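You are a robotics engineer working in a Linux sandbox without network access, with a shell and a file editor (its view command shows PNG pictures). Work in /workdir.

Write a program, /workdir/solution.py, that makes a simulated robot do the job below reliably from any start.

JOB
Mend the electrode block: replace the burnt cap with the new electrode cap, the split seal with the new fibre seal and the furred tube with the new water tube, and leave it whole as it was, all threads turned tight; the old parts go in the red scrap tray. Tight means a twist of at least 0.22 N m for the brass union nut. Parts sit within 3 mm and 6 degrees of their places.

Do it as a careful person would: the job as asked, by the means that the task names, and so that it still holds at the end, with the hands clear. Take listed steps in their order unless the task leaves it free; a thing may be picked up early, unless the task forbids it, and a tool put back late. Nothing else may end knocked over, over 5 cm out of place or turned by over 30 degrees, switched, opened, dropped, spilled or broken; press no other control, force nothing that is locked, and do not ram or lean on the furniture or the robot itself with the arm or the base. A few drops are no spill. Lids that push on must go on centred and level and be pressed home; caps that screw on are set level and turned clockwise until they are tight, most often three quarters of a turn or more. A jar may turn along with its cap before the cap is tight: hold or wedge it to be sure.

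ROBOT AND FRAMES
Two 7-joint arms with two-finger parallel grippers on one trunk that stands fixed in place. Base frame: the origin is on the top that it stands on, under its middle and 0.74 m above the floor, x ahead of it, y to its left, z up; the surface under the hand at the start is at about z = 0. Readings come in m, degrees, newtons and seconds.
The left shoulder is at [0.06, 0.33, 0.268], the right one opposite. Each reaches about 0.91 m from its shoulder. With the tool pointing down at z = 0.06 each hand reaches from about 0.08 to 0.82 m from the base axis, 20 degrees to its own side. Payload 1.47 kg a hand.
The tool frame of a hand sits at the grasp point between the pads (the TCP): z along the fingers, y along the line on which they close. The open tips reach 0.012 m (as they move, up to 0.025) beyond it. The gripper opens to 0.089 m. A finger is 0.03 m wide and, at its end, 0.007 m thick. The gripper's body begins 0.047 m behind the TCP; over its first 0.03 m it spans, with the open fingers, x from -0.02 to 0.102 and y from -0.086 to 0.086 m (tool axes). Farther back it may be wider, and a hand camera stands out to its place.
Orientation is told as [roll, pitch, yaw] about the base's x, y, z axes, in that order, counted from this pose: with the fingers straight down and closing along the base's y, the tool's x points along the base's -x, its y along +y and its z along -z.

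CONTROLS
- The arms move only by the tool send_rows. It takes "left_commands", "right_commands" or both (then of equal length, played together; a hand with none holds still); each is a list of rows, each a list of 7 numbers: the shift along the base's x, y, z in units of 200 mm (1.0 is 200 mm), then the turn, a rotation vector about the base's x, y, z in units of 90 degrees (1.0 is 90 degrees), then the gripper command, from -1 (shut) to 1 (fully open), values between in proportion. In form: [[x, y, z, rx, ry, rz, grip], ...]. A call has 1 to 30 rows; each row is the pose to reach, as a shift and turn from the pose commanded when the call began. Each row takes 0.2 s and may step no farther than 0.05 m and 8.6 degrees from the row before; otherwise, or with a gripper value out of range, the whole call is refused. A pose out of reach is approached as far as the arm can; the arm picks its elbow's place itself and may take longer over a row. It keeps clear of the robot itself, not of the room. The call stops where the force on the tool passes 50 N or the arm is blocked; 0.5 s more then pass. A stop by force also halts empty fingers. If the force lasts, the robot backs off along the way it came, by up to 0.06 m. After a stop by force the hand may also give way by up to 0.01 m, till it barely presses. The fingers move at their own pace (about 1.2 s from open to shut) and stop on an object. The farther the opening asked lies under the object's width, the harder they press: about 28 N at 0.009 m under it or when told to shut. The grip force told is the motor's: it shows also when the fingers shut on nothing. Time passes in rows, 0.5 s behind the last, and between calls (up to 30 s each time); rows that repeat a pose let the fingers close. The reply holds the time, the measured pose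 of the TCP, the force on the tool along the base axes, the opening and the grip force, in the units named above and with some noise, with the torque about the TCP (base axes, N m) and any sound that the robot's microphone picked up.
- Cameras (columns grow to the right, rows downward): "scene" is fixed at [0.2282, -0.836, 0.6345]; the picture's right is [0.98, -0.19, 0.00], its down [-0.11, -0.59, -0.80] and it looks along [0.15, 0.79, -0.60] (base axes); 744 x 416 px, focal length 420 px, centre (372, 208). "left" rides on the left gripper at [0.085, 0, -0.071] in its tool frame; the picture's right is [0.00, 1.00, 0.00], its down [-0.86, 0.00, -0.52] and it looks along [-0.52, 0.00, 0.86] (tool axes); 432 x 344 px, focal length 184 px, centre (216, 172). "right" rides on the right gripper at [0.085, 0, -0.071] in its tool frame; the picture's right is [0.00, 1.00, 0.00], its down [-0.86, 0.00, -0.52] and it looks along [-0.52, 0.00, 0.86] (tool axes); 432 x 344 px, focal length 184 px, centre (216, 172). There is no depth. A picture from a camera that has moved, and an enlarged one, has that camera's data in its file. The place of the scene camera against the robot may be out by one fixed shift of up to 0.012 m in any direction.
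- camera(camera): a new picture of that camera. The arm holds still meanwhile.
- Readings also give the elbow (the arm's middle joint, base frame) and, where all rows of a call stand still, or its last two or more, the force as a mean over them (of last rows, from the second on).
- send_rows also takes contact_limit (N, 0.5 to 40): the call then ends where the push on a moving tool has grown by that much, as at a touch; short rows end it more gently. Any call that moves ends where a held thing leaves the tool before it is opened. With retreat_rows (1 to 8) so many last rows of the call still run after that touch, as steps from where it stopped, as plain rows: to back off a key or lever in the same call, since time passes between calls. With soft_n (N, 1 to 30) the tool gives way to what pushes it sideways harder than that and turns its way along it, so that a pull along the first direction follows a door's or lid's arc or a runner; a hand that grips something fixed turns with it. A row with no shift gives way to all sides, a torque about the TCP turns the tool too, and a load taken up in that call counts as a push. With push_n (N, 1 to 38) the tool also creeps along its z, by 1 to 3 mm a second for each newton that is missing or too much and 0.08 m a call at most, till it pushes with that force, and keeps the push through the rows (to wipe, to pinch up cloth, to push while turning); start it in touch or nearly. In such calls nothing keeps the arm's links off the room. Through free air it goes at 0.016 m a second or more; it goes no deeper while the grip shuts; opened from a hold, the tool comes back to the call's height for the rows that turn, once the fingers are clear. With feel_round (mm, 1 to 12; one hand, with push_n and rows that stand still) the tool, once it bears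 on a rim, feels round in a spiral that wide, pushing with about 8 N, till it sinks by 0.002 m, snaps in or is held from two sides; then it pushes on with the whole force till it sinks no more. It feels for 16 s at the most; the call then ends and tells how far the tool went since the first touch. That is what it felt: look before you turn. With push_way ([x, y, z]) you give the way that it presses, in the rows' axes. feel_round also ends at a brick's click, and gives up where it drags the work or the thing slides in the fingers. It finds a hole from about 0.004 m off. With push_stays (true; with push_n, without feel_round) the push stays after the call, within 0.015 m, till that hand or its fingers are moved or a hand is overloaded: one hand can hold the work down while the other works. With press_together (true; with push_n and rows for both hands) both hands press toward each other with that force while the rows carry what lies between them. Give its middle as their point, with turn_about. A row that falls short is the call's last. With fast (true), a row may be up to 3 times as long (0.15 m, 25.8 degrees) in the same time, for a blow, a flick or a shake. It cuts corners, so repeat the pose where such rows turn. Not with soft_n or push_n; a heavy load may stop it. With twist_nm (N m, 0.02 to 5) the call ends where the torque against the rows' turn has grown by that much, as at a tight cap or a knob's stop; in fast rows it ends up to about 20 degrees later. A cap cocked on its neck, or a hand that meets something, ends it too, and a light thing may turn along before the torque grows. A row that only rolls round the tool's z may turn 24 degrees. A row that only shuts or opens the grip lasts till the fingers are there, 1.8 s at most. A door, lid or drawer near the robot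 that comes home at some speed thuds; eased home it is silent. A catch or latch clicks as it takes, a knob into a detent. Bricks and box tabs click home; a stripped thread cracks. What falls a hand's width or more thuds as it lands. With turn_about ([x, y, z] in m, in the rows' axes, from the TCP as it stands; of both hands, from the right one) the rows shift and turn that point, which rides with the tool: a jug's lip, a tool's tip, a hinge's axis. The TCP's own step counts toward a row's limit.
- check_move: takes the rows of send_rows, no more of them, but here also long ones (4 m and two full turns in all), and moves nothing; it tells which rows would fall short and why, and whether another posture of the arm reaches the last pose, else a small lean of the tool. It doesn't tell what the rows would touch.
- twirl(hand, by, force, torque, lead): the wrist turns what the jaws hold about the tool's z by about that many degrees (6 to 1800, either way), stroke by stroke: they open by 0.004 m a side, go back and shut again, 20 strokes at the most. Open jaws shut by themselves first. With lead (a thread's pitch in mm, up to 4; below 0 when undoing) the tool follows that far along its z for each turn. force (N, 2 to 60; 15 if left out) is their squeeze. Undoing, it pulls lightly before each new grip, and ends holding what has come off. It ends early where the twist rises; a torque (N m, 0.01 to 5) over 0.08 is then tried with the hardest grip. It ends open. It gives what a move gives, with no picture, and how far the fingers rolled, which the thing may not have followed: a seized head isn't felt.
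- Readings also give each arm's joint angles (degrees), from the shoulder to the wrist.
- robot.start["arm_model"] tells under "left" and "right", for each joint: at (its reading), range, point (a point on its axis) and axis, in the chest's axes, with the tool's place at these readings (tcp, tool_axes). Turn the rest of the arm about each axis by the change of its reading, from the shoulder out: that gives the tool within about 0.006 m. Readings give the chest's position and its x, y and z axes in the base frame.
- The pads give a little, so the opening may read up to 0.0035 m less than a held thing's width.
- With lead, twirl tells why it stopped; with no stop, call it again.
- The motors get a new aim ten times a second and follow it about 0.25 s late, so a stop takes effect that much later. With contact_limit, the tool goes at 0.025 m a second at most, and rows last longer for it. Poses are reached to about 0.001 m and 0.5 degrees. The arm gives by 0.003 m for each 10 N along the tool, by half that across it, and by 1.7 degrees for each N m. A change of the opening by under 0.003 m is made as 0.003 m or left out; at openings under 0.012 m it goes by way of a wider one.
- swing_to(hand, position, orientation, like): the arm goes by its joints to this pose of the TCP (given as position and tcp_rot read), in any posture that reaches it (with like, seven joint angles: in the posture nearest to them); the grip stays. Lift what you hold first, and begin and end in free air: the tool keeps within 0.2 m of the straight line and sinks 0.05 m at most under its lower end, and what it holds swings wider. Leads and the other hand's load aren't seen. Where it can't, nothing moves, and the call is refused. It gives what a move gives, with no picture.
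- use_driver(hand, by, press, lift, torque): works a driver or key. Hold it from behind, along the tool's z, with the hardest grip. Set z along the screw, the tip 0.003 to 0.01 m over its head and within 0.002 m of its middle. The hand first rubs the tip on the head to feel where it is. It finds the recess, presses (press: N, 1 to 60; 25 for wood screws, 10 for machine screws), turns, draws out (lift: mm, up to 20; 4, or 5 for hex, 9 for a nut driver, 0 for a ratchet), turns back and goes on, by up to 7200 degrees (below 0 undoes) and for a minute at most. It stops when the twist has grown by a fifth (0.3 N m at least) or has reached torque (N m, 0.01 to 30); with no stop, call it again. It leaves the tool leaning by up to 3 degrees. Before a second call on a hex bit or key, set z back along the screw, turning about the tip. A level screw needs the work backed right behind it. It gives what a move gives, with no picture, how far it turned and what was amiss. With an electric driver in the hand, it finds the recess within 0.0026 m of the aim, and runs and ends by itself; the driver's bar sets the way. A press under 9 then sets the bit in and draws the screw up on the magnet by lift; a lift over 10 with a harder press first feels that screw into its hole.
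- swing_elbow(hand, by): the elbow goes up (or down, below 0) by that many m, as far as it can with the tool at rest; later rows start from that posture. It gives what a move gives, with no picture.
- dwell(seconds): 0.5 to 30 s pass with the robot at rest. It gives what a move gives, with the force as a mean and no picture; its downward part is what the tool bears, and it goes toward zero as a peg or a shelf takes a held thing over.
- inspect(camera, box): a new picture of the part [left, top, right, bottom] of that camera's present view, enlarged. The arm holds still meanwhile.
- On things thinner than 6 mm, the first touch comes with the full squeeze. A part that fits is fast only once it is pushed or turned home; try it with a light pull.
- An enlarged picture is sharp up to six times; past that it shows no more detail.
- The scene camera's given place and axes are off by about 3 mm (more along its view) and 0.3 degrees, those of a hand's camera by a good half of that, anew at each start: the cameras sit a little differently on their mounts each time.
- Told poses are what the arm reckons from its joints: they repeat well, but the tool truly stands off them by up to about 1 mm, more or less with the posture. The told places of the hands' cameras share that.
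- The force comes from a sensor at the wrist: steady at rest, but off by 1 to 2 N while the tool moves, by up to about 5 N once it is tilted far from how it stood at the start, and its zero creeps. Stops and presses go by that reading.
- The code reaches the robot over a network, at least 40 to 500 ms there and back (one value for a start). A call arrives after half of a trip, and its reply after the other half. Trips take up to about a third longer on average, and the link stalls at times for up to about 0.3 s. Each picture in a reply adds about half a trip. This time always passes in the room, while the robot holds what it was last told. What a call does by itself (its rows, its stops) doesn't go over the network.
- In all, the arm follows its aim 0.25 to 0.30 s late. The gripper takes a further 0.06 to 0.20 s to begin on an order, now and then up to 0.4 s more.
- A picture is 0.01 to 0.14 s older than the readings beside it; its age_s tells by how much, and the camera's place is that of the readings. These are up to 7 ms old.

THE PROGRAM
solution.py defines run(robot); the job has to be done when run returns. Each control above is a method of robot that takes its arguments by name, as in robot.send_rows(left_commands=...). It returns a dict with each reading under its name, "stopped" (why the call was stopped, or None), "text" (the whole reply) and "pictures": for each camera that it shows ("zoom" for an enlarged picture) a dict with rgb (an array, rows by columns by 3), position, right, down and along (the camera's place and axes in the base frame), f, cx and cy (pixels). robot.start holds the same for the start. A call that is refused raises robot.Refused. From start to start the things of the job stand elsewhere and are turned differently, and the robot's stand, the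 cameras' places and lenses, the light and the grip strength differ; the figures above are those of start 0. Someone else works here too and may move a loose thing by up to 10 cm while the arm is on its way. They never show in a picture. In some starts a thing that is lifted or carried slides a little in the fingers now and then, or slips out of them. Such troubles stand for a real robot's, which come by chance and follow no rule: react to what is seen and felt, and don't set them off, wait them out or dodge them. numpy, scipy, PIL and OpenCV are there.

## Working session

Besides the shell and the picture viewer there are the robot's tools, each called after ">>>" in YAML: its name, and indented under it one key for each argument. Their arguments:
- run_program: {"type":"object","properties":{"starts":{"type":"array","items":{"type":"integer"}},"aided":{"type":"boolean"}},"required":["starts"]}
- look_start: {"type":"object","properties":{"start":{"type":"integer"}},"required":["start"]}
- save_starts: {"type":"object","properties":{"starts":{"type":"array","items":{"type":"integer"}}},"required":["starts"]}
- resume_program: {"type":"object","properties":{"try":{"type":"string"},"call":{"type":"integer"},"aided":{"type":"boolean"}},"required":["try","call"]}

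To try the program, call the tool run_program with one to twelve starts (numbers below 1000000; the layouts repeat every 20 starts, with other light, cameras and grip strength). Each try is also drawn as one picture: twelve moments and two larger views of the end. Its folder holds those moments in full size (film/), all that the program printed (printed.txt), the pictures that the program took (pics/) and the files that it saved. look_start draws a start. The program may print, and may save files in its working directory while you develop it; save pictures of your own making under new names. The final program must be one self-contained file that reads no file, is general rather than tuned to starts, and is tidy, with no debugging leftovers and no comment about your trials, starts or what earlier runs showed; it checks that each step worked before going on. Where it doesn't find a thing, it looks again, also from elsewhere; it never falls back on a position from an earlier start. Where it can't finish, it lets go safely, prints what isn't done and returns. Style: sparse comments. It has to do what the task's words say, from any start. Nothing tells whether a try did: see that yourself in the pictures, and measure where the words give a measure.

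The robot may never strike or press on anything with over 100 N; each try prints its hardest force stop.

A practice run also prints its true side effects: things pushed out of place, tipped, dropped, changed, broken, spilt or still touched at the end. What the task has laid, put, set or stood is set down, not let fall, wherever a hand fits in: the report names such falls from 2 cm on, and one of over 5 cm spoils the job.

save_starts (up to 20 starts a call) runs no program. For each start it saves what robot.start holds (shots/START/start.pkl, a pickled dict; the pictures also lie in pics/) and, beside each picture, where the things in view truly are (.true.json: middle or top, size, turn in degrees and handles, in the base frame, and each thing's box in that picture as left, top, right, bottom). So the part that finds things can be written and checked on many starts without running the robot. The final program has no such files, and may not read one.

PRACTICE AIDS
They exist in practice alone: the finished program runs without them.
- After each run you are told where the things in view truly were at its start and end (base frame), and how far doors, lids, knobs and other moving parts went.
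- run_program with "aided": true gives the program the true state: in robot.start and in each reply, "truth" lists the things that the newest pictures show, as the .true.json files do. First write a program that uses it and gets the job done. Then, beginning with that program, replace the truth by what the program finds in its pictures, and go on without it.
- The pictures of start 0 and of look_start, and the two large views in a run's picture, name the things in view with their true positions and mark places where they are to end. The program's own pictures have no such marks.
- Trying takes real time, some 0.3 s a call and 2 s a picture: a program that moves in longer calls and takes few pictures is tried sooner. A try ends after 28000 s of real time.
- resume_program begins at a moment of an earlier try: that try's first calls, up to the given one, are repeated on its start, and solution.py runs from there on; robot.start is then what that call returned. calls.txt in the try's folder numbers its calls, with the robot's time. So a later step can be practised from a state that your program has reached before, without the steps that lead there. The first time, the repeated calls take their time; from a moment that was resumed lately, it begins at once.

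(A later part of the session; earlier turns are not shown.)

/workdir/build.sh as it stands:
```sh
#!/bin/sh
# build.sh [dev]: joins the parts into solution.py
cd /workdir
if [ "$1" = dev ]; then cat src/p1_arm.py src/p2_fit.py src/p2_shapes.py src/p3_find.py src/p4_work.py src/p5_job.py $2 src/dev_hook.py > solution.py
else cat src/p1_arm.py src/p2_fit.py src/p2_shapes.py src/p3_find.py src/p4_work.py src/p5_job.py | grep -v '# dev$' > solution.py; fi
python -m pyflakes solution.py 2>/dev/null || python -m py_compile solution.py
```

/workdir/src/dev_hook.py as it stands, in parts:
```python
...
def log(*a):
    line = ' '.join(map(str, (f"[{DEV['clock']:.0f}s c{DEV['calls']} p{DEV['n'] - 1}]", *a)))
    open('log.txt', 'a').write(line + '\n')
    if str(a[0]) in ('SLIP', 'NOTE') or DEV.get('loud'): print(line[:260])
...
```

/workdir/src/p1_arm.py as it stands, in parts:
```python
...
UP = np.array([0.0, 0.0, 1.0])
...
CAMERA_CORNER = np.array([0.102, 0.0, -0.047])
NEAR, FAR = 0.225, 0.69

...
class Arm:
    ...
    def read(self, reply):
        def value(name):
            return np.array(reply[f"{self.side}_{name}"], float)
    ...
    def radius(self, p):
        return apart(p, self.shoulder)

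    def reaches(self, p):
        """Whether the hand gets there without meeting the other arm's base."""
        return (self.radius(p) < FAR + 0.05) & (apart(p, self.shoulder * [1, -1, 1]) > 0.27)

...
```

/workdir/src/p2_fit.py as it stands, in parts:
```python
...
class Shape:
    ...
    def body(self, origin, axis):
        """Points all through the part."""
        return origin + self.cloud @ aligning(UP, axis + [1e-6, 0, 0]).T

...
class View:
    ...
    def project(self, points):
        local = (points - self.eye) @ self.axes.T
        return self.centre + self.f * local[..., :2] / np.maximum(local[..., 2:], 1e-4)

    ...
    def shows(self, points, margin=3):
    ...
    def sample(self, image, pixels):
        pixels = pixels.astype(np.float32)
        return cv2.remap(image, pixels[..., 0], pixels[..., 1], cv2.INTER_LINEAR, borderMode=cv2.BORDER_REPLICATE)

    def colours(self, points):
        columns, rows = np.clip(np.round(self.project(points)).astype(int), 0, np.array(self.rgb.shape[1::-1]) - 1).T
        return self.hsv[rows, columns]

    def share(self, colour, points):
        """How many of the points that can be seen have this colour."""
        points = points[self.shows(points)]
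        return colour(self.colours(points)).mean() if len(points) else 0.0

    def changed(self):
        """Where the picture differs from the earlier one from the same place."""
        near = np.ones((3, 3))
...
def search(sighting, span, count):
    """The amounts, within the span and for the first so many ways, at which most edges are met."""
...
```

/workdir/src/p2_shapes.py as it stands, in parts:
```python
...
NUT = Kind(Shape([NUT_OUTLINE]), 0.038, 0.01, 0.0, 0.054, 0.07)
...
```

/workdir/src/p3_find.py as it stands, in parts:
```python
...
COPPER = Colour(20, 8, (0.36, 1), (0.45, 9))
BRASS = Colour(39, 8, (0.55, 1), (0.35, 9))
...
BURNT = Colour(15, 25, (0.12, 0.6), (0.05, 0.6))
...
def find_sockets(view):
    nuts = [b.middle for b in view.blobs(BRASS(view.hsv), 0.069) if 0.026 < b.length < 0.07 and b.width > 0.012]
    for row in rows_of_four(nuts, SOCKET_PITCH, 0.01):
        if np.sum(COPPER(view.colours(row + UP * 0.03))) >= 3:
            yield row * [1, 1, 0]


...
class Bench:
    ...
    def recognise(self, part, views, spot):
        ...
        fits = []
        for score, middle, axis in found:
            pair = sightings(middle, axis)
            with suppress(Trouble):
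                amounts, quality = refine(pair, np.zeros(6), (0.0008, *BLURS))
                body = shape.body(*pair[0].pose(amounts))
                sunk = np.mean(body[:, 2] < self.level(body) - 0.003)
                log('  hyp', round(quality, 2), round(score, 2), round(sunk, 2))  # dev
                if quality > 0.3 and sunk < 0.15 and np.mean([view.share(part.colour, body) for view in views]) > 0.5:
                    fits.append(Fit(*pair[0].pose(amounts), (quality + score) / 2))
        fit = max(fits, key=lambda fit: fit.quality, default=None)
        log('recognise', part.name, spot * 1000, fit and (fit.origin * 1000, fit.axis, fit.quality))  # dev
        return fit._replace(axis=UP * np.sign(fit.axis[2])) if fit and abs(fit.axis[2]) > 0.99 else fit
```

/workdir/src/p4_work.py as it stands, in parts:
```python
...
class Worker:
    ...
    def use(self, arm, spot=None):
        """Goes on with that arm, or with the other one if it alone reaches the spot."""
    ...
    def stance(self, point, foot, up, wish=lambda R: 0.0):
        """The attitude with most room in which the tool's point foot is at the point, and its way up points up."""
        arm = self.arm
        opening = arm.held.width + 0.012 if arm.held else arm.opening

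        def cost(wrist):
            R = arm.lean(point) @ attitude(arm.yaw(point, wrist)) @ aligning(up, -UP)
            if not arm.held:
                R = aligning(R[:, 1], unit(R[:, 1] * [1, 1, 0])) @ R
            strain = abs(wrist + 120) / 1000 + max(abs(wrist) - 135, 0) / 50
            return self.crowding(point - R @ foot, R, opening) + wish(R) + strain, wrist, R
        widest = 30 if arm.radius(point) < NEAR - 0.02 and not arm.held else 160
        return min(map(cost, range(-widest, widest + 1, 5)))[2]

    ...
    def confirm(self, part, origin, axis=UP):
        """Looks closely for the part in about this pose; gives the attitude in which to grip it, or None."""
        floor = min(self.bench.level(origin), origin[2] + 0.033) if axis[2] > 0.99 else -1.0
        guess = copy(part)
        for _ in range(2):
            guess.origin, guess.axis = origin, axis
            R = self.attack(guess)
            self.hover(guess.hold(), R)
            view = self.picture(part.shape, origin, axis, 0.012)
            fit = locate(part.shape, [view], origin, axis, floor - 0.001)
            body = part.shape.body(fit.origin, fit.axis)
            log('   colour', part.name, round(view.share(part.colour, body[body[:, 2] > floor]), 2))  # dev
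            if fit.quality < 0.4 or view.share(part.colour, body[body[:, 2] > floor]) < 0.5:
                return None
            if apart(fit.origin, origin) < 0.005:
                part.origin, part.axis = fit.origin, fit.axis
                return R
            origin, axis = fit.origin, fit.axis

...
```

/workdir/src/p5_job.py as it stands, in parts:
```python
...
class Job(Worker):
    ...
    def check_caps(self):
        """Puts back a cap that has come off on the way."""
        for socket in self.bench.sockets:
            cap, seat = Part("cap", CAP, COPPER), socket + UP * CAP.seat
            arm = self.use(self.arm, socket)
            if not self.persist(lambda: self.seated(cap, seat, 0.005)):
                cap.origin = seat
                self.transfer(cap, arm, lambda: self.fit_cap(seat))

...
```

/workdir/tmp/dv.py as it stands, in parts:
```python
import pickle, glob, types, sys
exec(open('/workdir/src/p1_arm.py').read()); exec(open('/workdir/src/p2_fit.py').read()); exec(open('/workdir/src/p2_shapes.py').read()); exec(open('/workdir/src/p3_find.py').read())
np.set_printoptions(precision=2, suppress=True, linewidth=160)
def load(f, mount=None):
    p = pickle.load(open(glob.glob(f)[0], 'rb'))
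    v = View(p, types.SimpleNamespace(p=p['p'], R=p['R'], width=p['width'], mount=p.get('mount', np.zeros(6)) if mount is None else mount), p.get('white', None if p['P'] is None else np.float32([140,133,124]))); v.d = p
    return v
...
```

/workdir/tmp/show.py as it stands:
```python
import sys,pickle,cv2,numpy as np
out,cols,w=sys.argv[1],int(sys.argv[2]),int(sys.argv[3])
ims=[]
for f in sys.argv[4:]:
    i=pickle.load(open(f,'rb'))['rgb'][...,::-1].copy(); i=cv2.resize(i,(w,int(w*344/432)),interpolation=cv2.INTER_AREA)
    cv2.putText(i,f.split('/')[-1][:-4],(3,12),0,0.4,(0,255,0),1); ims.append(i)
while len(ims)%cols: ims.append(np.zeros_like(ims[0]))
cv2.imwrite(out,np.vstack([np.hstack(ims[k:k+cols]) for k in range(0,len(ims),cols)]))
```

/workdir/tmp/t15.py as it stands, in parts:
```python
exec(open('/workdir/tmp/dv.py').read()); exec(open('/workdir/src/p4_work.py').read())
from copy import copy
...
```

View /workdir/tmp/a.png

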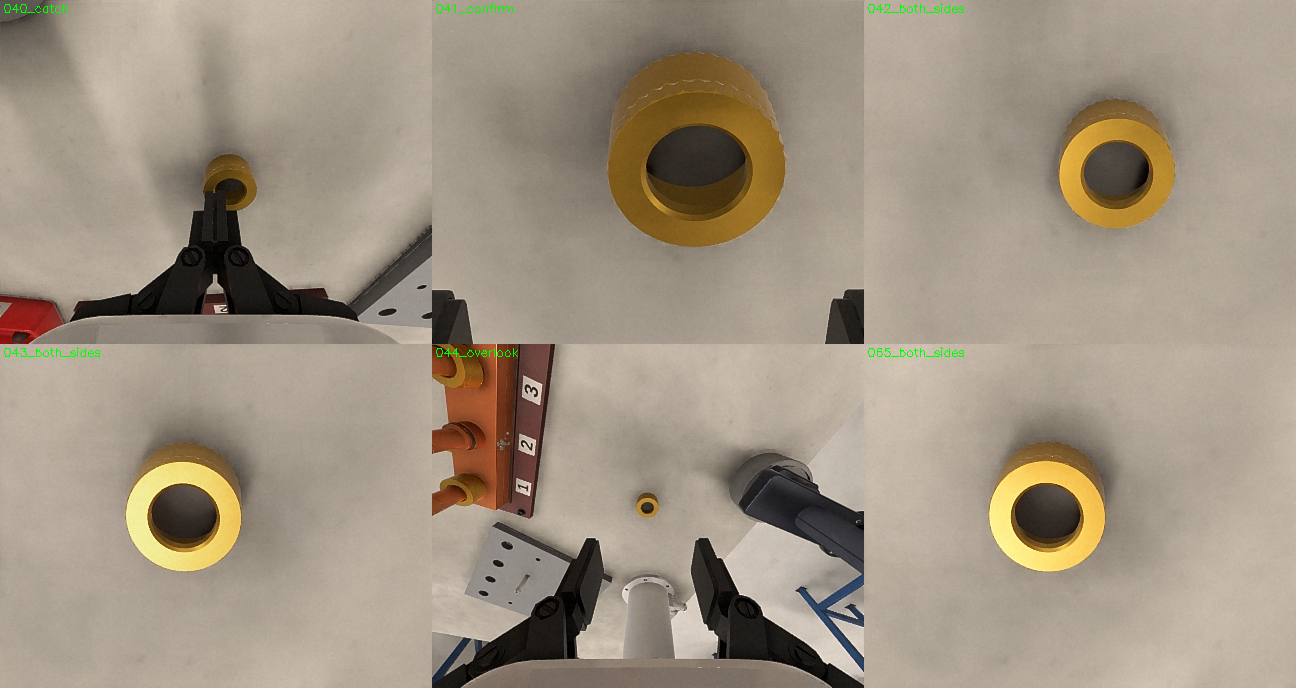

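```bash
cd /workdir && python - <<'E'
import glob,re,collections,numpy as np
d=collections.defaultdict(list)
for f in glob.glob('runs/03[0-9]*/log.txt'):
    L=open(f).read().splitlines()
    for a,b in zip(L,L[1:]):
        m=re.search(r'p(\d+)\]\s+colour (.*) ([\d.]+)$',b)
        if m:
            q=float(a.split()[-1])
            if q>=.4: d[m.group(2)].append((float(m.group(3)),q,f.split('/')[1],m.group(1)))
for k,v in d.items(): v.sort(); print(k,len(v),v[:4],'minq',sorted((x[1],x[2],x[3]) for x in v)[:3])
exec(open('tmp/dv.py').read())
for n in ('042','043'):
    v=load(f'runs/034_start1/{n}_*.pkl'); body=NUT.shape.body(np.array([.157,.1066,0]),UP); c=v.colours(body)
    print(v.share(BRASS,body)); print(np.percentile(c,[5,25,50,75,95],axis=0))
E
```

```text
burnt cap 20 [(0.84, 0.7, '031_start35', '21'), (0.99, 0.82, '031_start35', '17'), (1.0, 0.68, '031_start30', '8'), (1.0, 0.7, '030_start28', '8')] minq [(0.68, '031_start30', '8'), (0.7, '030_start28', '8'), (0.7, '031_start35', '21')]
new cap 50 [(0.86, 0.57, '031_start34', '27'), (0.88, 0.72, '034_start0', '28'), (0.94, 0.8, '031_start31', '27'), (0.95, 0.72, '031_start34', '19')] minq [(0.57, '031_start34', '27'), (0.61, '033_start37', '31'), (0.67, '030_start26', '19')]
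nut 120 [(0.59, 0.63, '034_start1', '35'), (0.61, 0.5, '033_start38', '47'), (0.61, 0.57, '033_start32', '47'), (0.62, 0.5, '030_start28', '45')] minq [(0.46, '033_start36', '46'), (0.47, '033_start37', '52'), (0.48, '031_start30', '70')]
shank 80 [(0.92, 0.48, '034_start0', '54'), (0.96, 0.57, '034_start1', '77'), (0.98, 0.54, '031_start31', '62'), (0.98, 0.56, '031_start34', '56')] minq [(0.4, '031_start31', '52'), (0.45, '031_start31', '32'), (0.45, '033_start38', '48')]
split seal 17 [(0.8, 0.68, '034_start1', '81'), (0.83, 0.68, '033_start32', '31'), (0.84, 0.69, '033_start36', '33'), (0.86, 0.67, '030_start27', '29')] minq [(0.67, '030_start27', '29'), (0.67, '033_start39', '31'), (0.67, '033_start40', '31')]
seal 58 [(0.86, 0.48, '030_start28', '58'), (0.87, 0.51, '033_start32', '57'), (0.88, 0.46, '030_start28', '37'), (0.88, 0.46, '030_start28', '38')] minq [(0.46, '030_start28', '37'), (0.46, '030_start28', '38'), (0.47, '030_start28', '40')]
tube 56 [(0.86, 0.72, '034_start0', '88'), (0.97, 0.85, '033_start32', '56'), (0.98, 0.7, '033_start37', '46'), (0.98, 0.7, '033_start37', '64')] minq [(0.47, '034_start15', '87'), (0.55, '034_start1', '122'), (0.56, '034_start1', '123')]
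furred tube 16 [(0.9, 0.7, '033_start37', '59'), (0.91, 0.8, '033_start38', '51'), (0.92, 0.71, '033_start40', '51'), (0.92, 0.79, '034_start15', '76')] minq [(0.7, '033_start37', '59'), (0.71, '033_start40', '51'), (0.73, '034_start1', '112')]
cap 11 [(0.97, 0.74, '034_start0', '98'), (0.98, 0.75, '034_start0', '97'), (0.98, 0.79, '034_start0', '100'), (0.98, 0.79, '034_start1', '135')] minq [(0.67, '034_start15', '97'), (0.69, '034_start15', '98'), (0.72, '034_start1', '136')]
0.7602179836512262
[[36.77  0.34  0.63]
 [39.54  0.57  0.79]
 [42.79  0.67  1.1 ]
 [43.27  0.7   1.22]
 [44.51  0.73  1.37]]
0.1008174386920981
[[36.62  0.28  0.74]
 [45.62  0.31  1.1 ]
 [52.17  0.44  1.45]
 [64.18  0.52  1.5 ]
 [71.06  0.61  1.54]]
```

```bash
cd /workdir && python - <<'E'
import glob,re,collections,numpy as np
d=collections.defaultdict(list)
for f in sorted(glob.glob('runs/03[0-9]*/log.txt')):
    L=open(f).read().splitlines()
    for a,b in zip(L,L[1:]):
        m=re.search(r'p(\d+)\]\s+colour (.*) ([\d.]+)$',b)
        if m:
            q=float(a.split()[-1])
            if q<.5 and float(m.group(3))>.3: d[m.group(2)].append((q,float(m.group(3)),f.split('/')[1][-7:],m.group(1),re.sub(r'\s+',' ',re.search(r'off \[(.*?)\]',a).group(1))))
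for k,v in d.items():
    v.sort(); print(k,len(v))
    for x in v[:14]: print('   ',*x)
E
```

```text
seal 11
    0.46 0.88 start28 37 -0.4 -1.42 -0.11
    0.46 0.88 start28 38 -0.76 -1.26 -0.12
    0.47 0.88 start28 40 -0.37 -0.66 -0.11
    0.48 0.86 start28 58 -0.64 0.26 -0.11
    0.48 0.88 start30 65 -0.71 0.42 -0.13
    0.48 0.88 start34 55 -0.44 -1.06 -0.08
    0.48 0.89 start34 52  1.46 -1.43 -0.12
    0.48 0.89 start34 53  1.71 -1.51 -0.1 
    0.48 0.92 start37 47  1.09 0.21 -0.23
    0.49 0.88 start30 37 -1.12 -1. -0.15
    0.49 0.88 start30 40 -0.82 -0.3 -0.15
shank 11
    0.19 0.51 start28 61 -8.63 9.29 -0.02
    0.4 0.99 start31 52 -0.17 -0.25 0.13
    0.45 0.99 start31 32  0.18 0.34 -0.01
    0.45 1.0 start38 48 -0.42 -0.32 0.03
    0.46 1.0 start35 60 -0.2 -0.25 0.15
    0.48 0.92 _start0 54 -0.51 0.34 0.09
    0.49 1.0 _start0 47 -0.21 0.88 0.13
    0.49 1.0 _start0 78 -0.1 -0.37 0.11
    0.49 1.0 start30 26  0.1 0.08 -0.19
    0.49 1.0 start34 64 -0.18 0.08 0.11
    0.49 1.0 start37 56  0.08 -0.01 -0.08
nut 11
    0.16 0.73 _start1 63 -7.46 8.69 0.02
    0.16 0.77 _start1 41 -7. 9.01 0.01
    0.17 0.46 start32 64 -8.36 -7.42 -0.02
    0.46 0.64 start36 46 -0.04 0.1 -0.03
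    0.47 0.67 start37 52 -0.06 -0.21 -0.13
    0.48 0.64 start30 70 -0.48 0.56 -0.15
    0.48 0.66 start36 49 -0.03 0.08 0.06
    0.48 0.67 start37 55 0.13 0.01 0.07
    0.48 0.67 start37 70 -0.05 0.16 -0.1 
    0.49 0.66 start36 64 0.16 0.13 0.08
    0.49 0.67 start37 35 -0.68 -0.18 -0.01
new cap 1
    0.11 0.83 start34 31 -9.55 -4.81 0. 
tube 1
    0.47 1.0 start15 87 -0.89 -0.39 -0.03
```

```bash
cd /workdir && for f in runs/03[1-4]*/log.txt; do echo $(echo $f | cut -d/ -f2) $(grep -B1 "colour seal" $f | grep locate | sed -E 's/.*off \[ *([-0-9.]+) +([-0-9.]+).*/(\1,\2)/' | tr '\n' ' '); done
```

```text
031_start30 (-1.19,0.) (-1.12,-1.) (-1.48,-0.25) (-0.82,-0.3) (-0.71,0.42)
031_start31 (0.04,0.03) (0.1,-0.89) (0.18,0.77)
031_start32
031_start33 (-0.37,-0.07) (0.23,0.06) (0.45,0.42)
031_start34 (-0.86,0.14) (1.46,-1.43) (1.71,-1.51) (-0.44,-1.06) (-0.26,0.5)
031_start35 (0.78,0.28) (-0.49,-0.12) (0.19,0.22)
033_start32 (-0.65,-0.2) (0.36,0.09) (-0.18,0.64)
033_start36 (-0.28,0.31) (0.46,0.53) (0.32,0.54)
033_start37 (0.05,-0.15) (1.09,0.21) (0.29,0.38)
033_start38 (-0.1,0.12) (-0.25,-0.84) (-0.01,-0.04)
033_start39 (-0.49,0.11) (0.47,0.53)
033_start40 (-0.56,0.5) (-0.44,-0.52) (0.39,-0.14)
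034_start0 (-0.3,-0.4) (0.52,0.89) (0.21,0.29)
034_start1 (-0.33,-0.24) (-0.59,-1.05) (-0.6,1.99) (-0.52,2.16) (0.32,-0.26)
034_start15 (0.12,0.2) (0.22,-0.76) (0.64,0.65)
```

```bash
cd /workdir && python - <<'E'
def sub(f, a, b, n=1):
    s=open(f).read(); assert s.count(a)==1, (f,a,s.count(a)); open(f,'w').write(s.replace(a,b))
A,V,F,W,J='src/p1_arm.py','src/p2_fit.py','src/p3_find.py','src/p4_work.py','src/p5_job.py'
sub(A,"NEAR, FAR = 0.225, 0.69","NEAR, FAR = 0.225, 0.675")
sub(A,"(self.radius(p) < FAR + 0.05)","(self.radius(p) < FAR + 0.06)")
sub(W,"widest = 30 if arm.radius(point) < NEAR - 0.02 and not arm.held else 160","widest = 160 if arm.held or NEAR - 0.02 < arm.radius(point) < FAR + 0.01 else 30")
sub(V,'''    def colours(self, points):
        columns, rows = np.clip(np.round(self.project(points)).astype(int), 0, np.array(self.rgb.shape[1::-1]) - 1).T
        return self.hsv[rows, columns]

    def share(self, colour, points):
        """How many of the points that can be seen have this colour."""
        points = points[self.shows(points)]
        return colour(self.colours(points)).mean() if len(points) else 0.0
''','''    def share(self, colour, points):
        """How many of the points that can be seen have this colour; glare counts for any bright one."""
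        columns, rows = np.round(self.project(points[self.shows(points)])).astype(int).T
        hsv = self.hsv[rows, columns]
        glare = (self.smooth[rows, columns].max(axis=1) > 245) & (hsv[:, 1] > 0.15) & (colour.value[1] > 1)
        return np.sum(colour(hsv) | glare) / max(len(hsv), 1)
''')
sub(F,"if np.sum(COPPER(view.colours(row + UP * 0.03))) >= 3:","if np.sum(COPPER(view.sample(view.hsv, view.project(row + UP * 0.03)[None]))) >= 3:")
sub(W,"fit.quality < 0.4 or view.share(part.colour, body[body[:, 2] > floor]) < 0.5:","fit.quality < 0.35 or view.share(part.colour, body[body[:, 2] > floor]) < 0.4:")
sub(F,"for view in views]) > 0.5:","for view in views]) > 0.45:")
sub(J,"arm = self.use(self.arm, socket)","arm = self.use(self.left if self.left.radius(socket) < FAR else self.right)")
E
grep -n "colours(" src/p*.py tmp/t1[0-5].py | head; python - <<'E'
exec(open('/workdir/tmp/dv.py').read())
for n in ('042','043'):
    v=load(f'/workdir/runs/034_start1/{n}_*.pkl'); body=NUT.shape.body(np.array([.157,.1066,0]),UP)
    print(v.share(BRASS,body), v.share(BRASS, body+1), v.share(BURNT,body))
for r in sorted(glob.glob('/workdir/runs/03[34]*')):
    print(r[-10:], [len(list(find_sockets(load(f)))) for f in sorted(glob.glob(r+'/00[0-5]_view_from.pkl'))])
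E
```

```text
0.7602179836512262 0.0 0.0
0.12534059945504086 0.0 0.0
33_start32 [1, 1, 1, 1, 1, 1]
33_start36 [0, 0, 0, 0, 0, 1]
33_start37 [0, 1, 1, 0, 1, 1]
33_start38 [0, 1, 1, 0, 1, 1]
33_start39 [1, 1, 1, 1, 1, 1]
33_start40 [0, 1, 1, 1, 1, 1]
034_start0 [0, 1, 0, 1, 1, 1]
034_start1 [0, 1, 1, 0, 1, 1]
34_start15 [0, 0, 0, 0, 0, 1]
```

```bash
cd /workdir && python - <<'E'
exec(open('/workdir/tmp/dv.py').read())
v=load(f'/workdir/runs/034_start1/043_*.pkl'); body=NUT.shape.body(np.array([.157,.1066,0]),UP)
c,r=np.round(v.project(body)).astype(int).T
print(v.white); print(np.percentile(v.smooth[r,c],[5,25,50,75,95],axis=0))
for r in sorted(glob.glob('/workdir/runs/03[134]*')):
    fs=sorted(glob.glob(r+'/*_confirm.pkl'))[:12]
    print(r[-10:], load(fs[0]).white, np.max([load(f).smooth.max(axis=(0,1)) for f in fs],axis=0))
E
```

```text
[165.6  154.17 139.92]
[[121.84  92.02  45.34]
 [182.16 150.21  74.61]
 [240.61 210.35 107.86]
 [242.53 231.38 143.34]
 [244.27 238.11 155.67]]
31_start30 [132.17 122.61 111.43] [239.54 166.04 161.94]
31_start31 [178.21 173.31 165.23] [255.   254.56 255.  ]
31_start32 [116.66 113.12 108.48] [242.33 169.34 160.19]
31_start33 [178.15 174.27 159.74] [254.94 242.56 203.4 ]
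31_start34 [144.46 138.44 133.73] [255.   254.5  237.87]
31_start35 [141.86 134.56 121.85] [255.   195.58 187.13]
33_start32 [116.66 113.12 108.48] [246.08 184.35 174.89]
33_start36 [167.38 159.96 146.79] [255.   203.97 189.38]
33_start37 [135.43 127.22 115.86] [238.96 188.8  144.48]
33_start38 [149.95 144.97 133.51] [253.85 211.11 191.51]
33_start39 [150.14 146.44 136.54] [254.95 244.79 202.13]
33_start40 [139.72 130.97 124.42] [244.6  187.6  180.43]
034_start0 [125.22 118.   108.09] [255.   227.81 198.54]
034_start1 [145.14 131.26 119.65] [254.7  254.98 205.1 ]
34_start15 [110.06  98.04  85.  ] [255.   192.66 161.95]
```

```bash
cd /workdir && sed -i 's/max(axis=1) > 245) & (hsv\[:, 1\] > 0.15)/max(axis=1) > 230) \& (hsv[:, 1] > 0.2)/' src/p2_fit.py && grep -n "glare =" src/p2_fit.py && python - <<'E'
exec(open('/workdir/tmp/dv.py').read())
v=load(f'/workdir/runs/034_start1/043_*.pkl'); body=NUT.shape.body(np.array([.157,.1066,0]),UP)
print(v.share(BRASS,body))
E
sed -i "s/^WANTED = .*/WANTED = {'burnt cap', 'split seal', 'seal', 'furred tube', 'nut'}/" tmp/e6.py; ./build.sh dev tmp/e6.py; cp -r src keep/src_v5
```

```text
124:        glare = (self.smooth[rows, columns].max(axis=1) > 230) & (hsv[:, 1] > 0.2) & (colour.value[1] > 1)
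0.779291553133515
```

>>> run_program:
  starts: [15,6,12]
  aided: true

```text
start 15: the program ran to its end; ended at 1072 s after 514 calls; force stops 0; side effects: block split was dropped, not set down; block burnt was dropped, not set down; picture: runs/035_start15/film.png
truly, at the start (base frame, m): electrode shank middle [0.4, -0.095, 0.081], turned -90.0 degrees; fibre seal middle [0.179, 0.122, 0.028], turned -79.0 degrees; electrode shank middle [0.4, -0.165, 0.081], turned -90.0 degrees; water tube middle [0.311, 0.087, 0.032], turned -79.0 degrees; electrode shank middle [0.4, -0.235, 0.081], turned -90.0 degrees; electrode shank middle [0.4, -0.305, 0.081], turned -90.0 degrees; brass union nut middle [0.4, -0.095, 0.065], turned -90.0 degrees; electrode cap middle [0.229, -0.222, 0.011], turned -137.0 degrees; brass union nut middle [0.4, -0.165, 0.065], turned -90.0 degrees; electrode cap middle [0.4, -0.165, 0.117], turned -90.0 degrees; brass union nut middle [0.4, -0.235, 0.065], turned -90.0 degrees; electrode cap middle [0.4, -0.235, 0.117], turned -90.0 degrees; brass union nut middle [0.4, -0.305, 0.065], turned -90.0 degrees; electrode cap middle [0.4, -0.305, 0.117], turned -90.0 degrees; burnt cap middle [0.4, -0.095, 0.117], turned -90.0 degrees; scrap tray top [0.36, -0.539, 0.004], turned -113.0 degrees
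truly, at the end (base frame, m): electrode shank middle [0.4, -0.095, 0.081], turned -90.0 degrees; water tube middle [0.4, -0.165, 0.056], turned -90.0 degrees; fibre seal middle [0.4, -0.165, 0.064], turned -177.0 degrees; electrode shank middle [0.4, -0.165, 0.081], turned -100.0 degrees; water tube middle [0.4, -0.236, 0.056], turned -69.0 degrees; electrode shank middle [0.4, -0.235, 0.081], turned -94.0 degrees; electrode shank middle [0.4, -0.305, 0.081], turned -90.0 degrees; brass union nut middle [0.4, -0.095, 0.065], turned -90.0 degrees; electrode cap middle [0.4, -0.095, 0.117], turned -5.0 degrees; brass union nut middle [0.4, -0.165, 0.065], turned 38.0 degrees; electrode cap middle [0.4, -0.165, 0.117], turned -100.0 degrees; brass union nut middle [0.4, -0.235, 0.065], turned 148.0 degrees; electrode cap middle [0.4, -0.235, 0.117], turned -94.0 degrees; brass union nut middle [0.4, -0.305, 0.065], turned -90.0 degrees; electrode cap middle [0.4, -0.305, 0.117], turned -90.0 degrees; burnt cap middle [0.359, -0.574, 0.015], turned -174.0 degrees
[80s c35 p11] SLIP burnt cap [ 358.54 -575.94  152.34] 0.0 22.6
Trying again: own drop of the burnt cap.
[116s c50 p18] NOTE take burnt cap [ 274.62 -655.32    9.41] [ 0.23  0.12 -0.97] [-151.49    0.      0.  ] -85 [-18.  -2. -38. 144.  -3.  38. -83.]
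[333s c149 p36] SLIP nut [ 348.18 -166.46  152.7 ] 0.0 20.5
Trying again: own drop of the nut.
[444s c206 p48] SLIP split seal [ 367.64 -522.69  154.85] 0.0 22.7
Trying again: own drop of the split seal.
[534s c248 p57] SLIP seal [ 368.95 -123.01  154.08] 0.0 20.8
Trying again: own drop of the seal.
The block is mended.

start 6: the program ran to its end; ended at 783 s after 442 calls; force stops 0; side effects: none; picture: runs/035_start6/film.png
truly, at the start (base frame, m): electrode shank middle [0.35, 0.205, 0.081], turned -90.0 degrees; fibre seal middle [0.26, 0.5, 0.028], turned -95.0 degrees; electrode shank middle [0.35, 0.135, 0.081], turned -90.0 degrees; water tube middle [0.377, 0.43, 0.032], turned -95.0 degrees; electrode shank middle [0.35, 0.065, 0.081], turned -90.0 degrees; electrode shank middle [0.35, -0.005, 0.081], turned -90.0 degrees; brass union nut middle [0.35, 0.205, 0.065], turned -90.0 degrees; electrode cap middle [0.101, 0.175, 0.011], turned -65.0 degrees; brass union nut middle [0.35, 0.135, 0.065], turned -90.0 degrees; electrode cap middle [0.35, 0.135, 0.117], turned -90.0 degrees; brass union nut middle [0.35, 0.065, 0.065], turned -90.0 degrees; electrode cap middle [0.35, 0.065, 0.117], turned -90.0 degrees; brass union nut middle [0.35, -0.005, 0.065], turned -90.0 degrees; electrode cap middle [0.35, -0.005, 0.117], turned -90.0 degrees; burnt cap middle [0.35, 0.205, 0.117], turned -90.0 degrees; scrap tray top [0.243, -0.22, 0.004], turned -77.0 degrees
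truly, at the end (base frame, m): electrode shank middle [0.35, 0.205, 0.081], turned -90.0 degrees; water tube middle [0.35, 0.135, 0.056], turned -90.0 degrees; fibre seal middle [0.35, 0.135, 0.064], turned 166.0 degrees; electrode shank middle [0.35, 0.134, 0.081], turned -94.0 degrees; water tube middle [0.35, 0.065, 0.056], turned -135.0 degrees; electrode shank middle [0.35, 0.065, 0.081], turned -93.0 degrees; electrode shank middle [0.35, -0.005, 0.081], turned -90.0 degrees; brass union nut middle [0.35, 0.205, 0.065], turned -90.0 degrees; electrode cap middle [0.35, 0.205, 0.117], turned -101.0 degrees; brass union nut middle [0.35, 0.135, 0.065], turned 20.0 degrees; electrode cap middle [0.35, 0.134, 0.117], turned -94.0 degrees; brass union nut middle [0.35, 0.065, 0.065], turned 132.0 degrees; electrode cap middle [0.35, 0.065, 0.117], turned -94.0 degrees; brass union nut middle [0.35, -0.005, 0.065], turned -90.0 degrees; electrode cap middle [0.35, -0.005, 0.117], turned -90.0 degrees; burnt cap middle [0.251, -0.182, 0.015], turned -119.0 degrees
[195s c107 p27] SLIP nut [223.28 132.38 152.4 ] 0.0 14.7
Trying again: own drop of the nut.
[307s c172 p40] SLIP seal [318.25 264.86 154.37] 0.0 23.2
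Trying again: own drop of the seal.
[582s c323 p63] SLIP furred tube [ 246.59 -186.44  153.  ] 0.0 22.8
Trying again: own drop of the furred tube.
The block is mended.

start 12: the program ran to its end; ended at 685 s after 326 calls; force stops 0; side effects: block split was dropped, not set down; picture: runs/035_start12/film.png
truly, at the start (base frame, m): electrode shank middle [0.35, 0.105, 0.081], turned -90.0 degrees; fibre seal middle [0.279, 0.351, 0.028], turned -78.0 degrees; electrode shank middle [0.35, 0.035, 0.081], turned -90.0 degrees; water tube middle [0.41, 0.316, 0.032], turned -78.0 degrees; electrode shank middle [0.35, -0.035, 0.081], turned -90.0 degrees; electrode shank middle [0.35, -0.105, 0.081], turned -90.0 degrees; brass union nut middle [0.35, 0.105, 0.065], turned -90.0 degrees; electrode cap middle [0.117, 0.207, 0.011], turned 13.0 degrees; brass union nut middle [0.35, 0.035, 0.065], turned -90.0 degrees; electrode cap middle [0.35, 0.035, 0.117], turned -90.0 degrees; brass union nut middle [0.35, -0.035, 0.065], turned -90.0 degrees; electrode cap middle [0.35, -0.035, 0.117], turned -90.0 degrees; brass union nut middle [0.35, -0.105, 0.065], turned -90.0 degrees; electrode cap middle [0.35, -0.105, 0.117], turned -90.0 degrees; burnt cap middle [0.35, 0.105, 0.117], turned -90.0 degrees; scrap tray top [0.289, -0.349, 0.004], turned -58.0 degrees
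truly, at the end (base frame, m): electrode shank middle [0.35, 0.105, 0.081], turned -90.0 degrees; fibre seal middle [0.279, 0.351, 0.028], turned -78.0 degrees; electrode shank middle [0.482, 0.27, 0.04], turned -79.0 degrees; electrode shank middle [0.35, -0.035, 0.081], turned -90.0 degrees; electrode shank middle [0.35, -0.105, 0.081], turned -90.0 degrees; brass union nut middle [0.35, 0.105, 0.065], turned -90.0 degrees; electrode cap middle [0.35, 0.105, 0.117], turned -52.0 degrees; brass union nut middle [0.161, 0.06, 0.011], turned 26.0 degrees; electrode cap middle [0.482, 0.27, 0.075], turned -79.0 degrees; brass union nut middle [0.35, -0.035, 0.065], turned -90.0 degrees; electrode cap middle [0.35, -0.035, 0.117], turned -90.0 degrees; brass union nut middle [0.35, -0.105, 0.065], turned -90.0 degrees; electrode cap middle [0.35, -0.105, 0.117], turned -90.0 degrees; burnt cap middle [0.262, -0.333, 0.015], turned -177.0 degrees; split seal middle [0.308, -0.412, 0.006], turned -95.0 degrees; scrap tray top [0.288, -0.348, 0.004], turned -58.0 degrees
[224s c106 p27] SLIP nut [290.1   35.99 152.  ] 0.0 23.0
Trying again: own drop of the nut.
[239s c114 p31] NOTE take nut [304.88  56.4   30.67] [-0.7   0.71  0.03] [-23.12   0.     0.  ] -155 [  77.  -10.  -29.  147.   -8.   42. -149.]
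Trying again: the nut was not between the fingers.
[266s c125 p34] NOTE take nut [301.26  46.34  31.09] [ 0.91 -0.41 -0.  ] [-14.59   0.     0.  ] -145 [  72.   -9.  -23.  146.   -5.   42. -141.]
[305s c142 p37] NOTE take nut [198.11 119.95  18.13] [ 0.66  0.76 -0.  ] [48.95 45.    0.  ] -89 [  65.  -15.  -56.  162.   32.   56. -144.]
[398s c188 p42] SLIP split seal [ 338.37 -353.05  195.15] 0.0248 0.0
Trying again: the split seal slipped.
Trying again: the split seal was not between the fingers.
Trying again: the split seal was not between the fingers.
Trying again: the split seal was not between the fingers.
Trying again: the split seal was not between the fingers.
Stopped: the split seal was not between the fingers.
Not done: the split seal is not replaced.
Not done: the furred tube is not replaced.
Not done: socket 2 is not closed and tight.
```

```bash
cd /workdir && grep -v "hyp" runs/035_start15/log.txt | grep -E "burnt|split|red |heard" | cut -c1-190; echo; awk '/SLIP split/,0' runs/035_start12/log.txt | grep -v hyp | cut -c1-190 | head -30; awk '$1>=183 && $1<=203' runs/035_start12/moves.txt | cut -c1-260; python tmp/show.py tmp/a.png 4 380 runs/035_start12/04[2-9]_*.pkl
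```

```text
[60s c25 p10]    colour burnt cap 1.0
[66s c28 p10] grip burnt cap 0.0199 27.5 [0. 0. 1.] [-25.24   0.     0.  ]
[68s c29 p10] send_rows ['heard: pop']
[76s c33 p11] send_rows ['heard: thud, thud']
[80s c35 p11] SLIP burnt cap [ 358.54 -575.94  152.34] 0.0 22.6
[89s c41 p14] recognise burnt cap [ 358.56 -576.     14.  ] None
[107s c48 p17] recognise burnt cap [ 273.8  -656.75   10.22] (array([ 272.56, -656.05,   19.94]), array([ 0.23,  0.12, -0.97]), np.float64(0.9396623099726329))
[116s c50 p18]    colour burnt cap 0.89
[116s c50 p18] NOTE take burnt cap [ 274.62 -655.32    9.41] [ 0.23  0.12 -0.97] [-151.49    0.      0.  ] -85 [-18.  -2. -38. 144.  -3.  38. -83.]
[122s c53 p18] grip burnt cap 0.0199 27.8 [ 0.23  0.12 -0.97] [-151.49    0.      0.  ]
[135s c59 p19] lower burnt cap True [ 0.44 -0.31 -0.01]
[135s c60 p20] red 1.0 [ 359.19 -575.67    4.  ]
[262s c121 p31] send_rows ['heard: snap']
[422s c194 p46] worn? split seal 0.8505050505050505 0.0
[423s c196 p47]    colour split seal 0.86
[429s c199 p47] grip split seal 0.0288 13.4 [0. 0. 1.] [-44.13   0.     0.  ]
[439s c204 p48] send_rows ['heard: thud']
[444s c206 p48] SLIP split seal [ 367.64 -522.69  154.85] 0.0 22.7
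[453s c212 p51] recognise split seal [ 367.63 -522.69   19.  ] (array([ 338.25, -515.61,    2.85]), array([-0.01, -0.01,  1.  ]), np.float64(0.9331499077525793))
[460s c214 p52]    colour split seal 0.94
[467s c218 p52] grip split seal 0.0292 15.2 [0. 0. 1.] [156.28   0.     0.  ]
[485s c225 p53] lower split seal True [-0.31  0.03 -1.23]
[485s c226 p54] red 0.6666666666666666 [ 381.09 -526.33    4.  ]
[530s c246 p57] send_rows ['heard: thud']
[591s c275 p65] worn? furred tube 0.0 0.9375
[860s c405 p81] worn? split seal 0.0 0.901010101010101
[860s c405 p81] worn? furred tube 0.8373983739837398 0.008130081300813009
[862s c407 p82]    colour furred tube 0.93
[868s c410 p82] grip furred tube 0.008 27.6 [0. 0. 1.] [-44.38   0.     0.  ]
[881s c416 p83] lower furred tube True [0.8  0.71 0.05]
[881s c417 p84] red 1.0 [ 328.48 -546.41    4.  ]

[398s c188 p42] SLIP split seal [ 338.37 -353.05  195.15] 0.0248 0.0
[408s c195 p45] recognise split seal [ 338.38 -353.06   19.  ] None
[421s c201 p48] recognise split seal [ 346.02 -415.86    9.19] None
[430s c206 p50] recognise split seal [ 305.36 -157.13   17.14] None
[437s c210 p52] recognise split seal [402.16 -84.95  38.37] None
[444s c214 p54] recognise split seal [300.92 -72.68  14.96] None
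[462s c223 p57] recognise split seal [343.89  25.9   66.93] None
[468s c227 p59] recognise split seal [352.12  75.95  48.67] None
[484s c235 p62] recognise split seal [302.21  11.32  16.52] None
[491s c239 p64] recognise split seal [377.18 137.91  16.2 ] None
[507s c247 p67] recognise split seal [477.57 251.26  62.61] None
[542s c260 p70] recognise split seal [361.89  -5.79  51.13] None
[549s c264 p72] recognise split seal [466.68 276.52  72.91] None
[575s c276 p75] recognise split seal [ 309.35 -425.76    4.8 ] (array([ 307.26, -412.74,    3.12]), array([ 0.  , -0.02,  1.  ]), np.float64(0.8707738932441262))
[585s c279 p76] locate [ 307.74 -413.19    3.12] off [ 0.48 -0.45 -0.  ] q 0.76
[585s c279 p76]    colour split seal 0.96
[590s c282 p76] grip split seal 0.0248 0.0 [0. 0. 1.] [-143.53    0.      0.  ]
[598s c287 p78] recognise split seal [ 307.74 -413.19   19.  ] (array([ 307.73, -413.31,    3.74]), array([ 0.02, -0.02,  1.  ]), np.float64(0.8361332163389992))
[607s c289 p79] locate [ 307.93 -413.05    3.55] off [ 0.2   0.26 -0.19] q 0.79
[607s c289 p79]    colour split seal 0.98
[612s c292 p79] grip split seal 0.0248 0.0 [0. 0. 1.] [-138.62    0.      0.  ]
[620s c297 p81] recognise split seal [ 307.93 -413.05   19.  ] (array([ 307.71, -413.2 ,    3.78]), array([ 0.01, -0.02,  1.  ]), np.float64(0.8592728434707604))
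[628s c299 p82] locate [ 307.84 -412.92    3.55] off [ 0.13  0.27 -0.24] q 0.77
[628s c299 p82]    colour split seal 0.98
[634s c302 p82] grip split seal 0.0248 0.1 [0. 0. 1.] [-138.59    0.      0.  ]
[641s c307 p84] recognise split seal [ 307.84 -412.92   19.  ] (array([ 307.34, -412.7 ,    3.97]), array([ 0.  , -0.02,  1.  ]), np.float64(0.8584243070962383))
[650s c309 p85] locate [ 307.51 -412.63    3.7 ] off [ 0.17  0.06 -0.27] q 0.77
[650s c309 p85]    colour split seal 0.98
[655s c312 p85] grip split seal 0.0248 0.1 [0. 0. 1.] [-138.51    0.      0.  ]
[663s c317 p87] recognise split seal [ 307.51 -412.63   19.  ] (array([ 307.37, -412.64,    3.51]), array([ 0.  , -0.01,  1.  ]), np.float64(0.8648268100076926))
183 385.3 r send<follow<move<grip (2, ([ -1.77,   0.77, -46.85])) {} -> [349.4  34.9  99. ] [  0.    0.  -48.7] F [ 0.3  0.  -0.5] w 0.046 0.0 j [ 51  10   1 128   0  42 -80] 
184 386.8 r send<follow<move<grip (3, ([  1.03,   0.77, -13.35])) {'contact_limit': 6} -> [351.   36.1  86.2] [  0.    0.  -48.7] F [-0.2  0.2 -0.4] w 0.046 0.1 j [ 50  12   1 128   0  40 -80] 
185 388.3 r send<jaws<grip<grip (1, ([0., 0., 0.])) {} -> [350.6  35.7  86.1] [ -0.1   0.  -48.7] F [-1.3 -1.1  0.4] w 0.0288 9.3 j [ 50  12   1 128   0  40 -80] 
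186 390.3 r send<follow<move<grip (5, ([ 0.,  0., 20.])) {} -> [351.3  36.1 105.6] [  0.1   0.  -48.7] F [ 0.2  0.2 -0.7] w 0.0288 9.4 j [ 50  10   1 127   0  43 -80] 
187 395.6 r send<follow<travel<overlook (22, ([ -12.25, -389.43,  114.4 ])) {} -> [ 338.4 -353.1  219.8] [ -0.1  -0.3 175.4] F [ 0.1  0.3 -0.4] w 0.0248 0.1 j [  8 -39 -11 151  -8  68   7] stopped in row 22 (right hand): the held thing left the tool; the comma
188 398.0 r catch<attempt<persist<transfer dwell {'seconds': 1.5} -> [ 338.5 -353.1  219.9] [ -0.1  -0.3 175.4] F [ 0.1  0.3 -0.5] w 0.0248 0.0 j [  8 -39 -11 151  -8  68   7] 
190 399.9 r send<jaws<catch<attempt (1, ([0., 0., 0.])) {} -> [ 338.5 -353.1  219.8] [ -0.1  -0.3 175.4] F [ 0.2  0.3 -0.4] w 0.0421 0.1 j [  8 -39 -11 151  -8  68   7] 
191 404.1 r send<follow<travel<both_sides (14, ([ -0.12,   0.04, -41.8 ])) {} -> [ 338.5 -353.1  178.1] [ -0.2   0.  -94.5] F [-0.1  0.1 -0.8] w 0.06 0.0 j [ 28 -41 -31 156 -22  63 -71] 
192 405.5 r straighten<travel<both_sides<examine swing_elbow {'by': 0.2} -> [ 338.2 -352.9  177.9] [ -0.2   0.  -94.6] F [ 0.1  0.  -0.5] w 0.06 0.2 j [ 11 -37 -15 157 -10  60 -81] 
194 408.5 r send<roll<both_sides<examine (8, ([ 0., -0.,  0.])) {} -> [ 338.2 -353.1  177.9] [ 0.2 -0.1 85.2] F [ 0.2 -0.1 -0.4] w 0.06 0.1 j [-28 -38  22 157  16  61  77] 
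196 414.2 r send<follow<travel<overlook (14, ([50.  , -4.11, 42.1 ])) {} -> [ 388.  -357.6  220. ] [  0.4   0.  175.4] F [ 0.2  0.2 -0.4] w 0.06 0.1 j [-10 -27   5 144   2  63  -2] 
198 418.0 r send<follow<travel<both_sides (12, ([-41.98, -58.26, -42.  ])) {} -> [ 346.2 -415.2  177.5] [  -0.1    0.2 -106.9] F [ 0.2  0.2 -0.8] w 0.06 0.1 j [ -1 -32 -15 154  -9  58 -82] 
200 421.1 r send<roll<both_sides<examine (8, ([ 0., -0.,  0.])) {} -> [ 346.4 -415.6  177.7] [ 0.  -0.2 72.8] F [ 0.1 -0.3 -0.7] w 0.06 0.0 j [-37 -33  20 154  13  58  80] 
202 425.7 r send<follow<travel<both_sides (9, ([-41.04, 258.47,   0.3 ])) {} -> [ 304.5 -156.7  178.2] [  0.1   0.  125.3] F [ 0.   0.2 -0.7] w 0.06 0.0 j [ -4 -38  36 153  24  62  69] 
203 427.1 r straighten<travel<both_sides<examine swing_elbow {'by': 0.2} -> [ 304.9 -156.9  178.2] [  0.   -0.1 125.2] F [ 0.   0.  -0.8] w 0.06 0.0 j [ 11 -34  23 154  15  59  77] 
```

View /workdir/tmp/a.png

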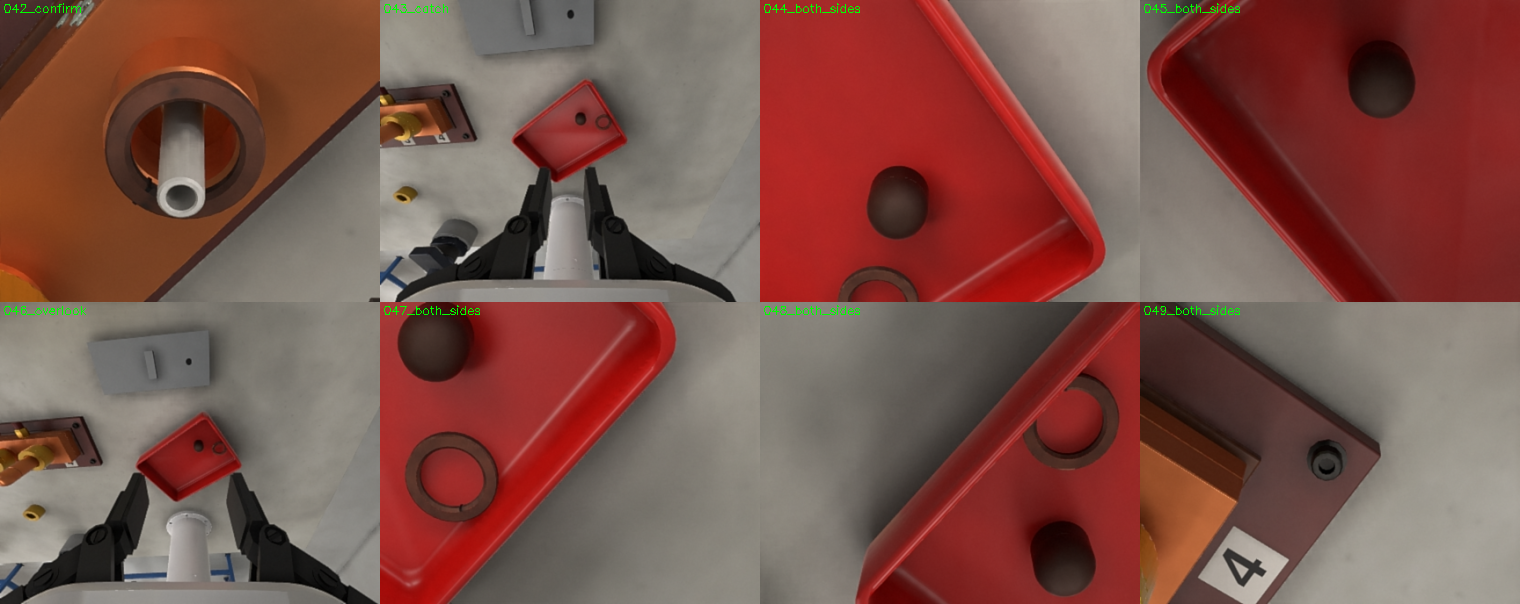

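```bash
cd /workdir && wc -l src/*.py && cat build.sh && ls && ls runs 2>/dev/null | tail -5
```

```text
  148 src/aided_job.py
   91 src/dev_base.py
   47 src/dev_hook.py
    9 src/dev_resume.py
  328 src/p1_arm.py
  243 src/p2_fit.py
   27 src/p2_shapes.py
  240 src/p3_find.py
  361 src/p4_work.py
  227 src/p5_job.py
 1721 total
#!/bin/sh
# build.sh [dev]: joins the parts into solution.py
cd /workdir
if [ "$1" = dev ]; then cat src/p1_arm.py src/p2_fit.py src/p2_shapes.py src/p3_find.py src/p4_work.py src/p5_job.py $2 src/dev_hook.py > solution.py
else cat src/p1_arm.py src/p2_fit.py src/p2_shapes.py src/p3_find.py src/p4_work.py src/p5_job.py | grep -v '# dev$' > solution.py; fi
python -m pyflakes solution.py 2>/dev/null || python -m py_compile solution.py
__pycache__
build.sh
keep
pics
runs
shots
solution.py
src
start0
tmp
034_start1
034_start15
035_start12
035_start15
035_start6
```

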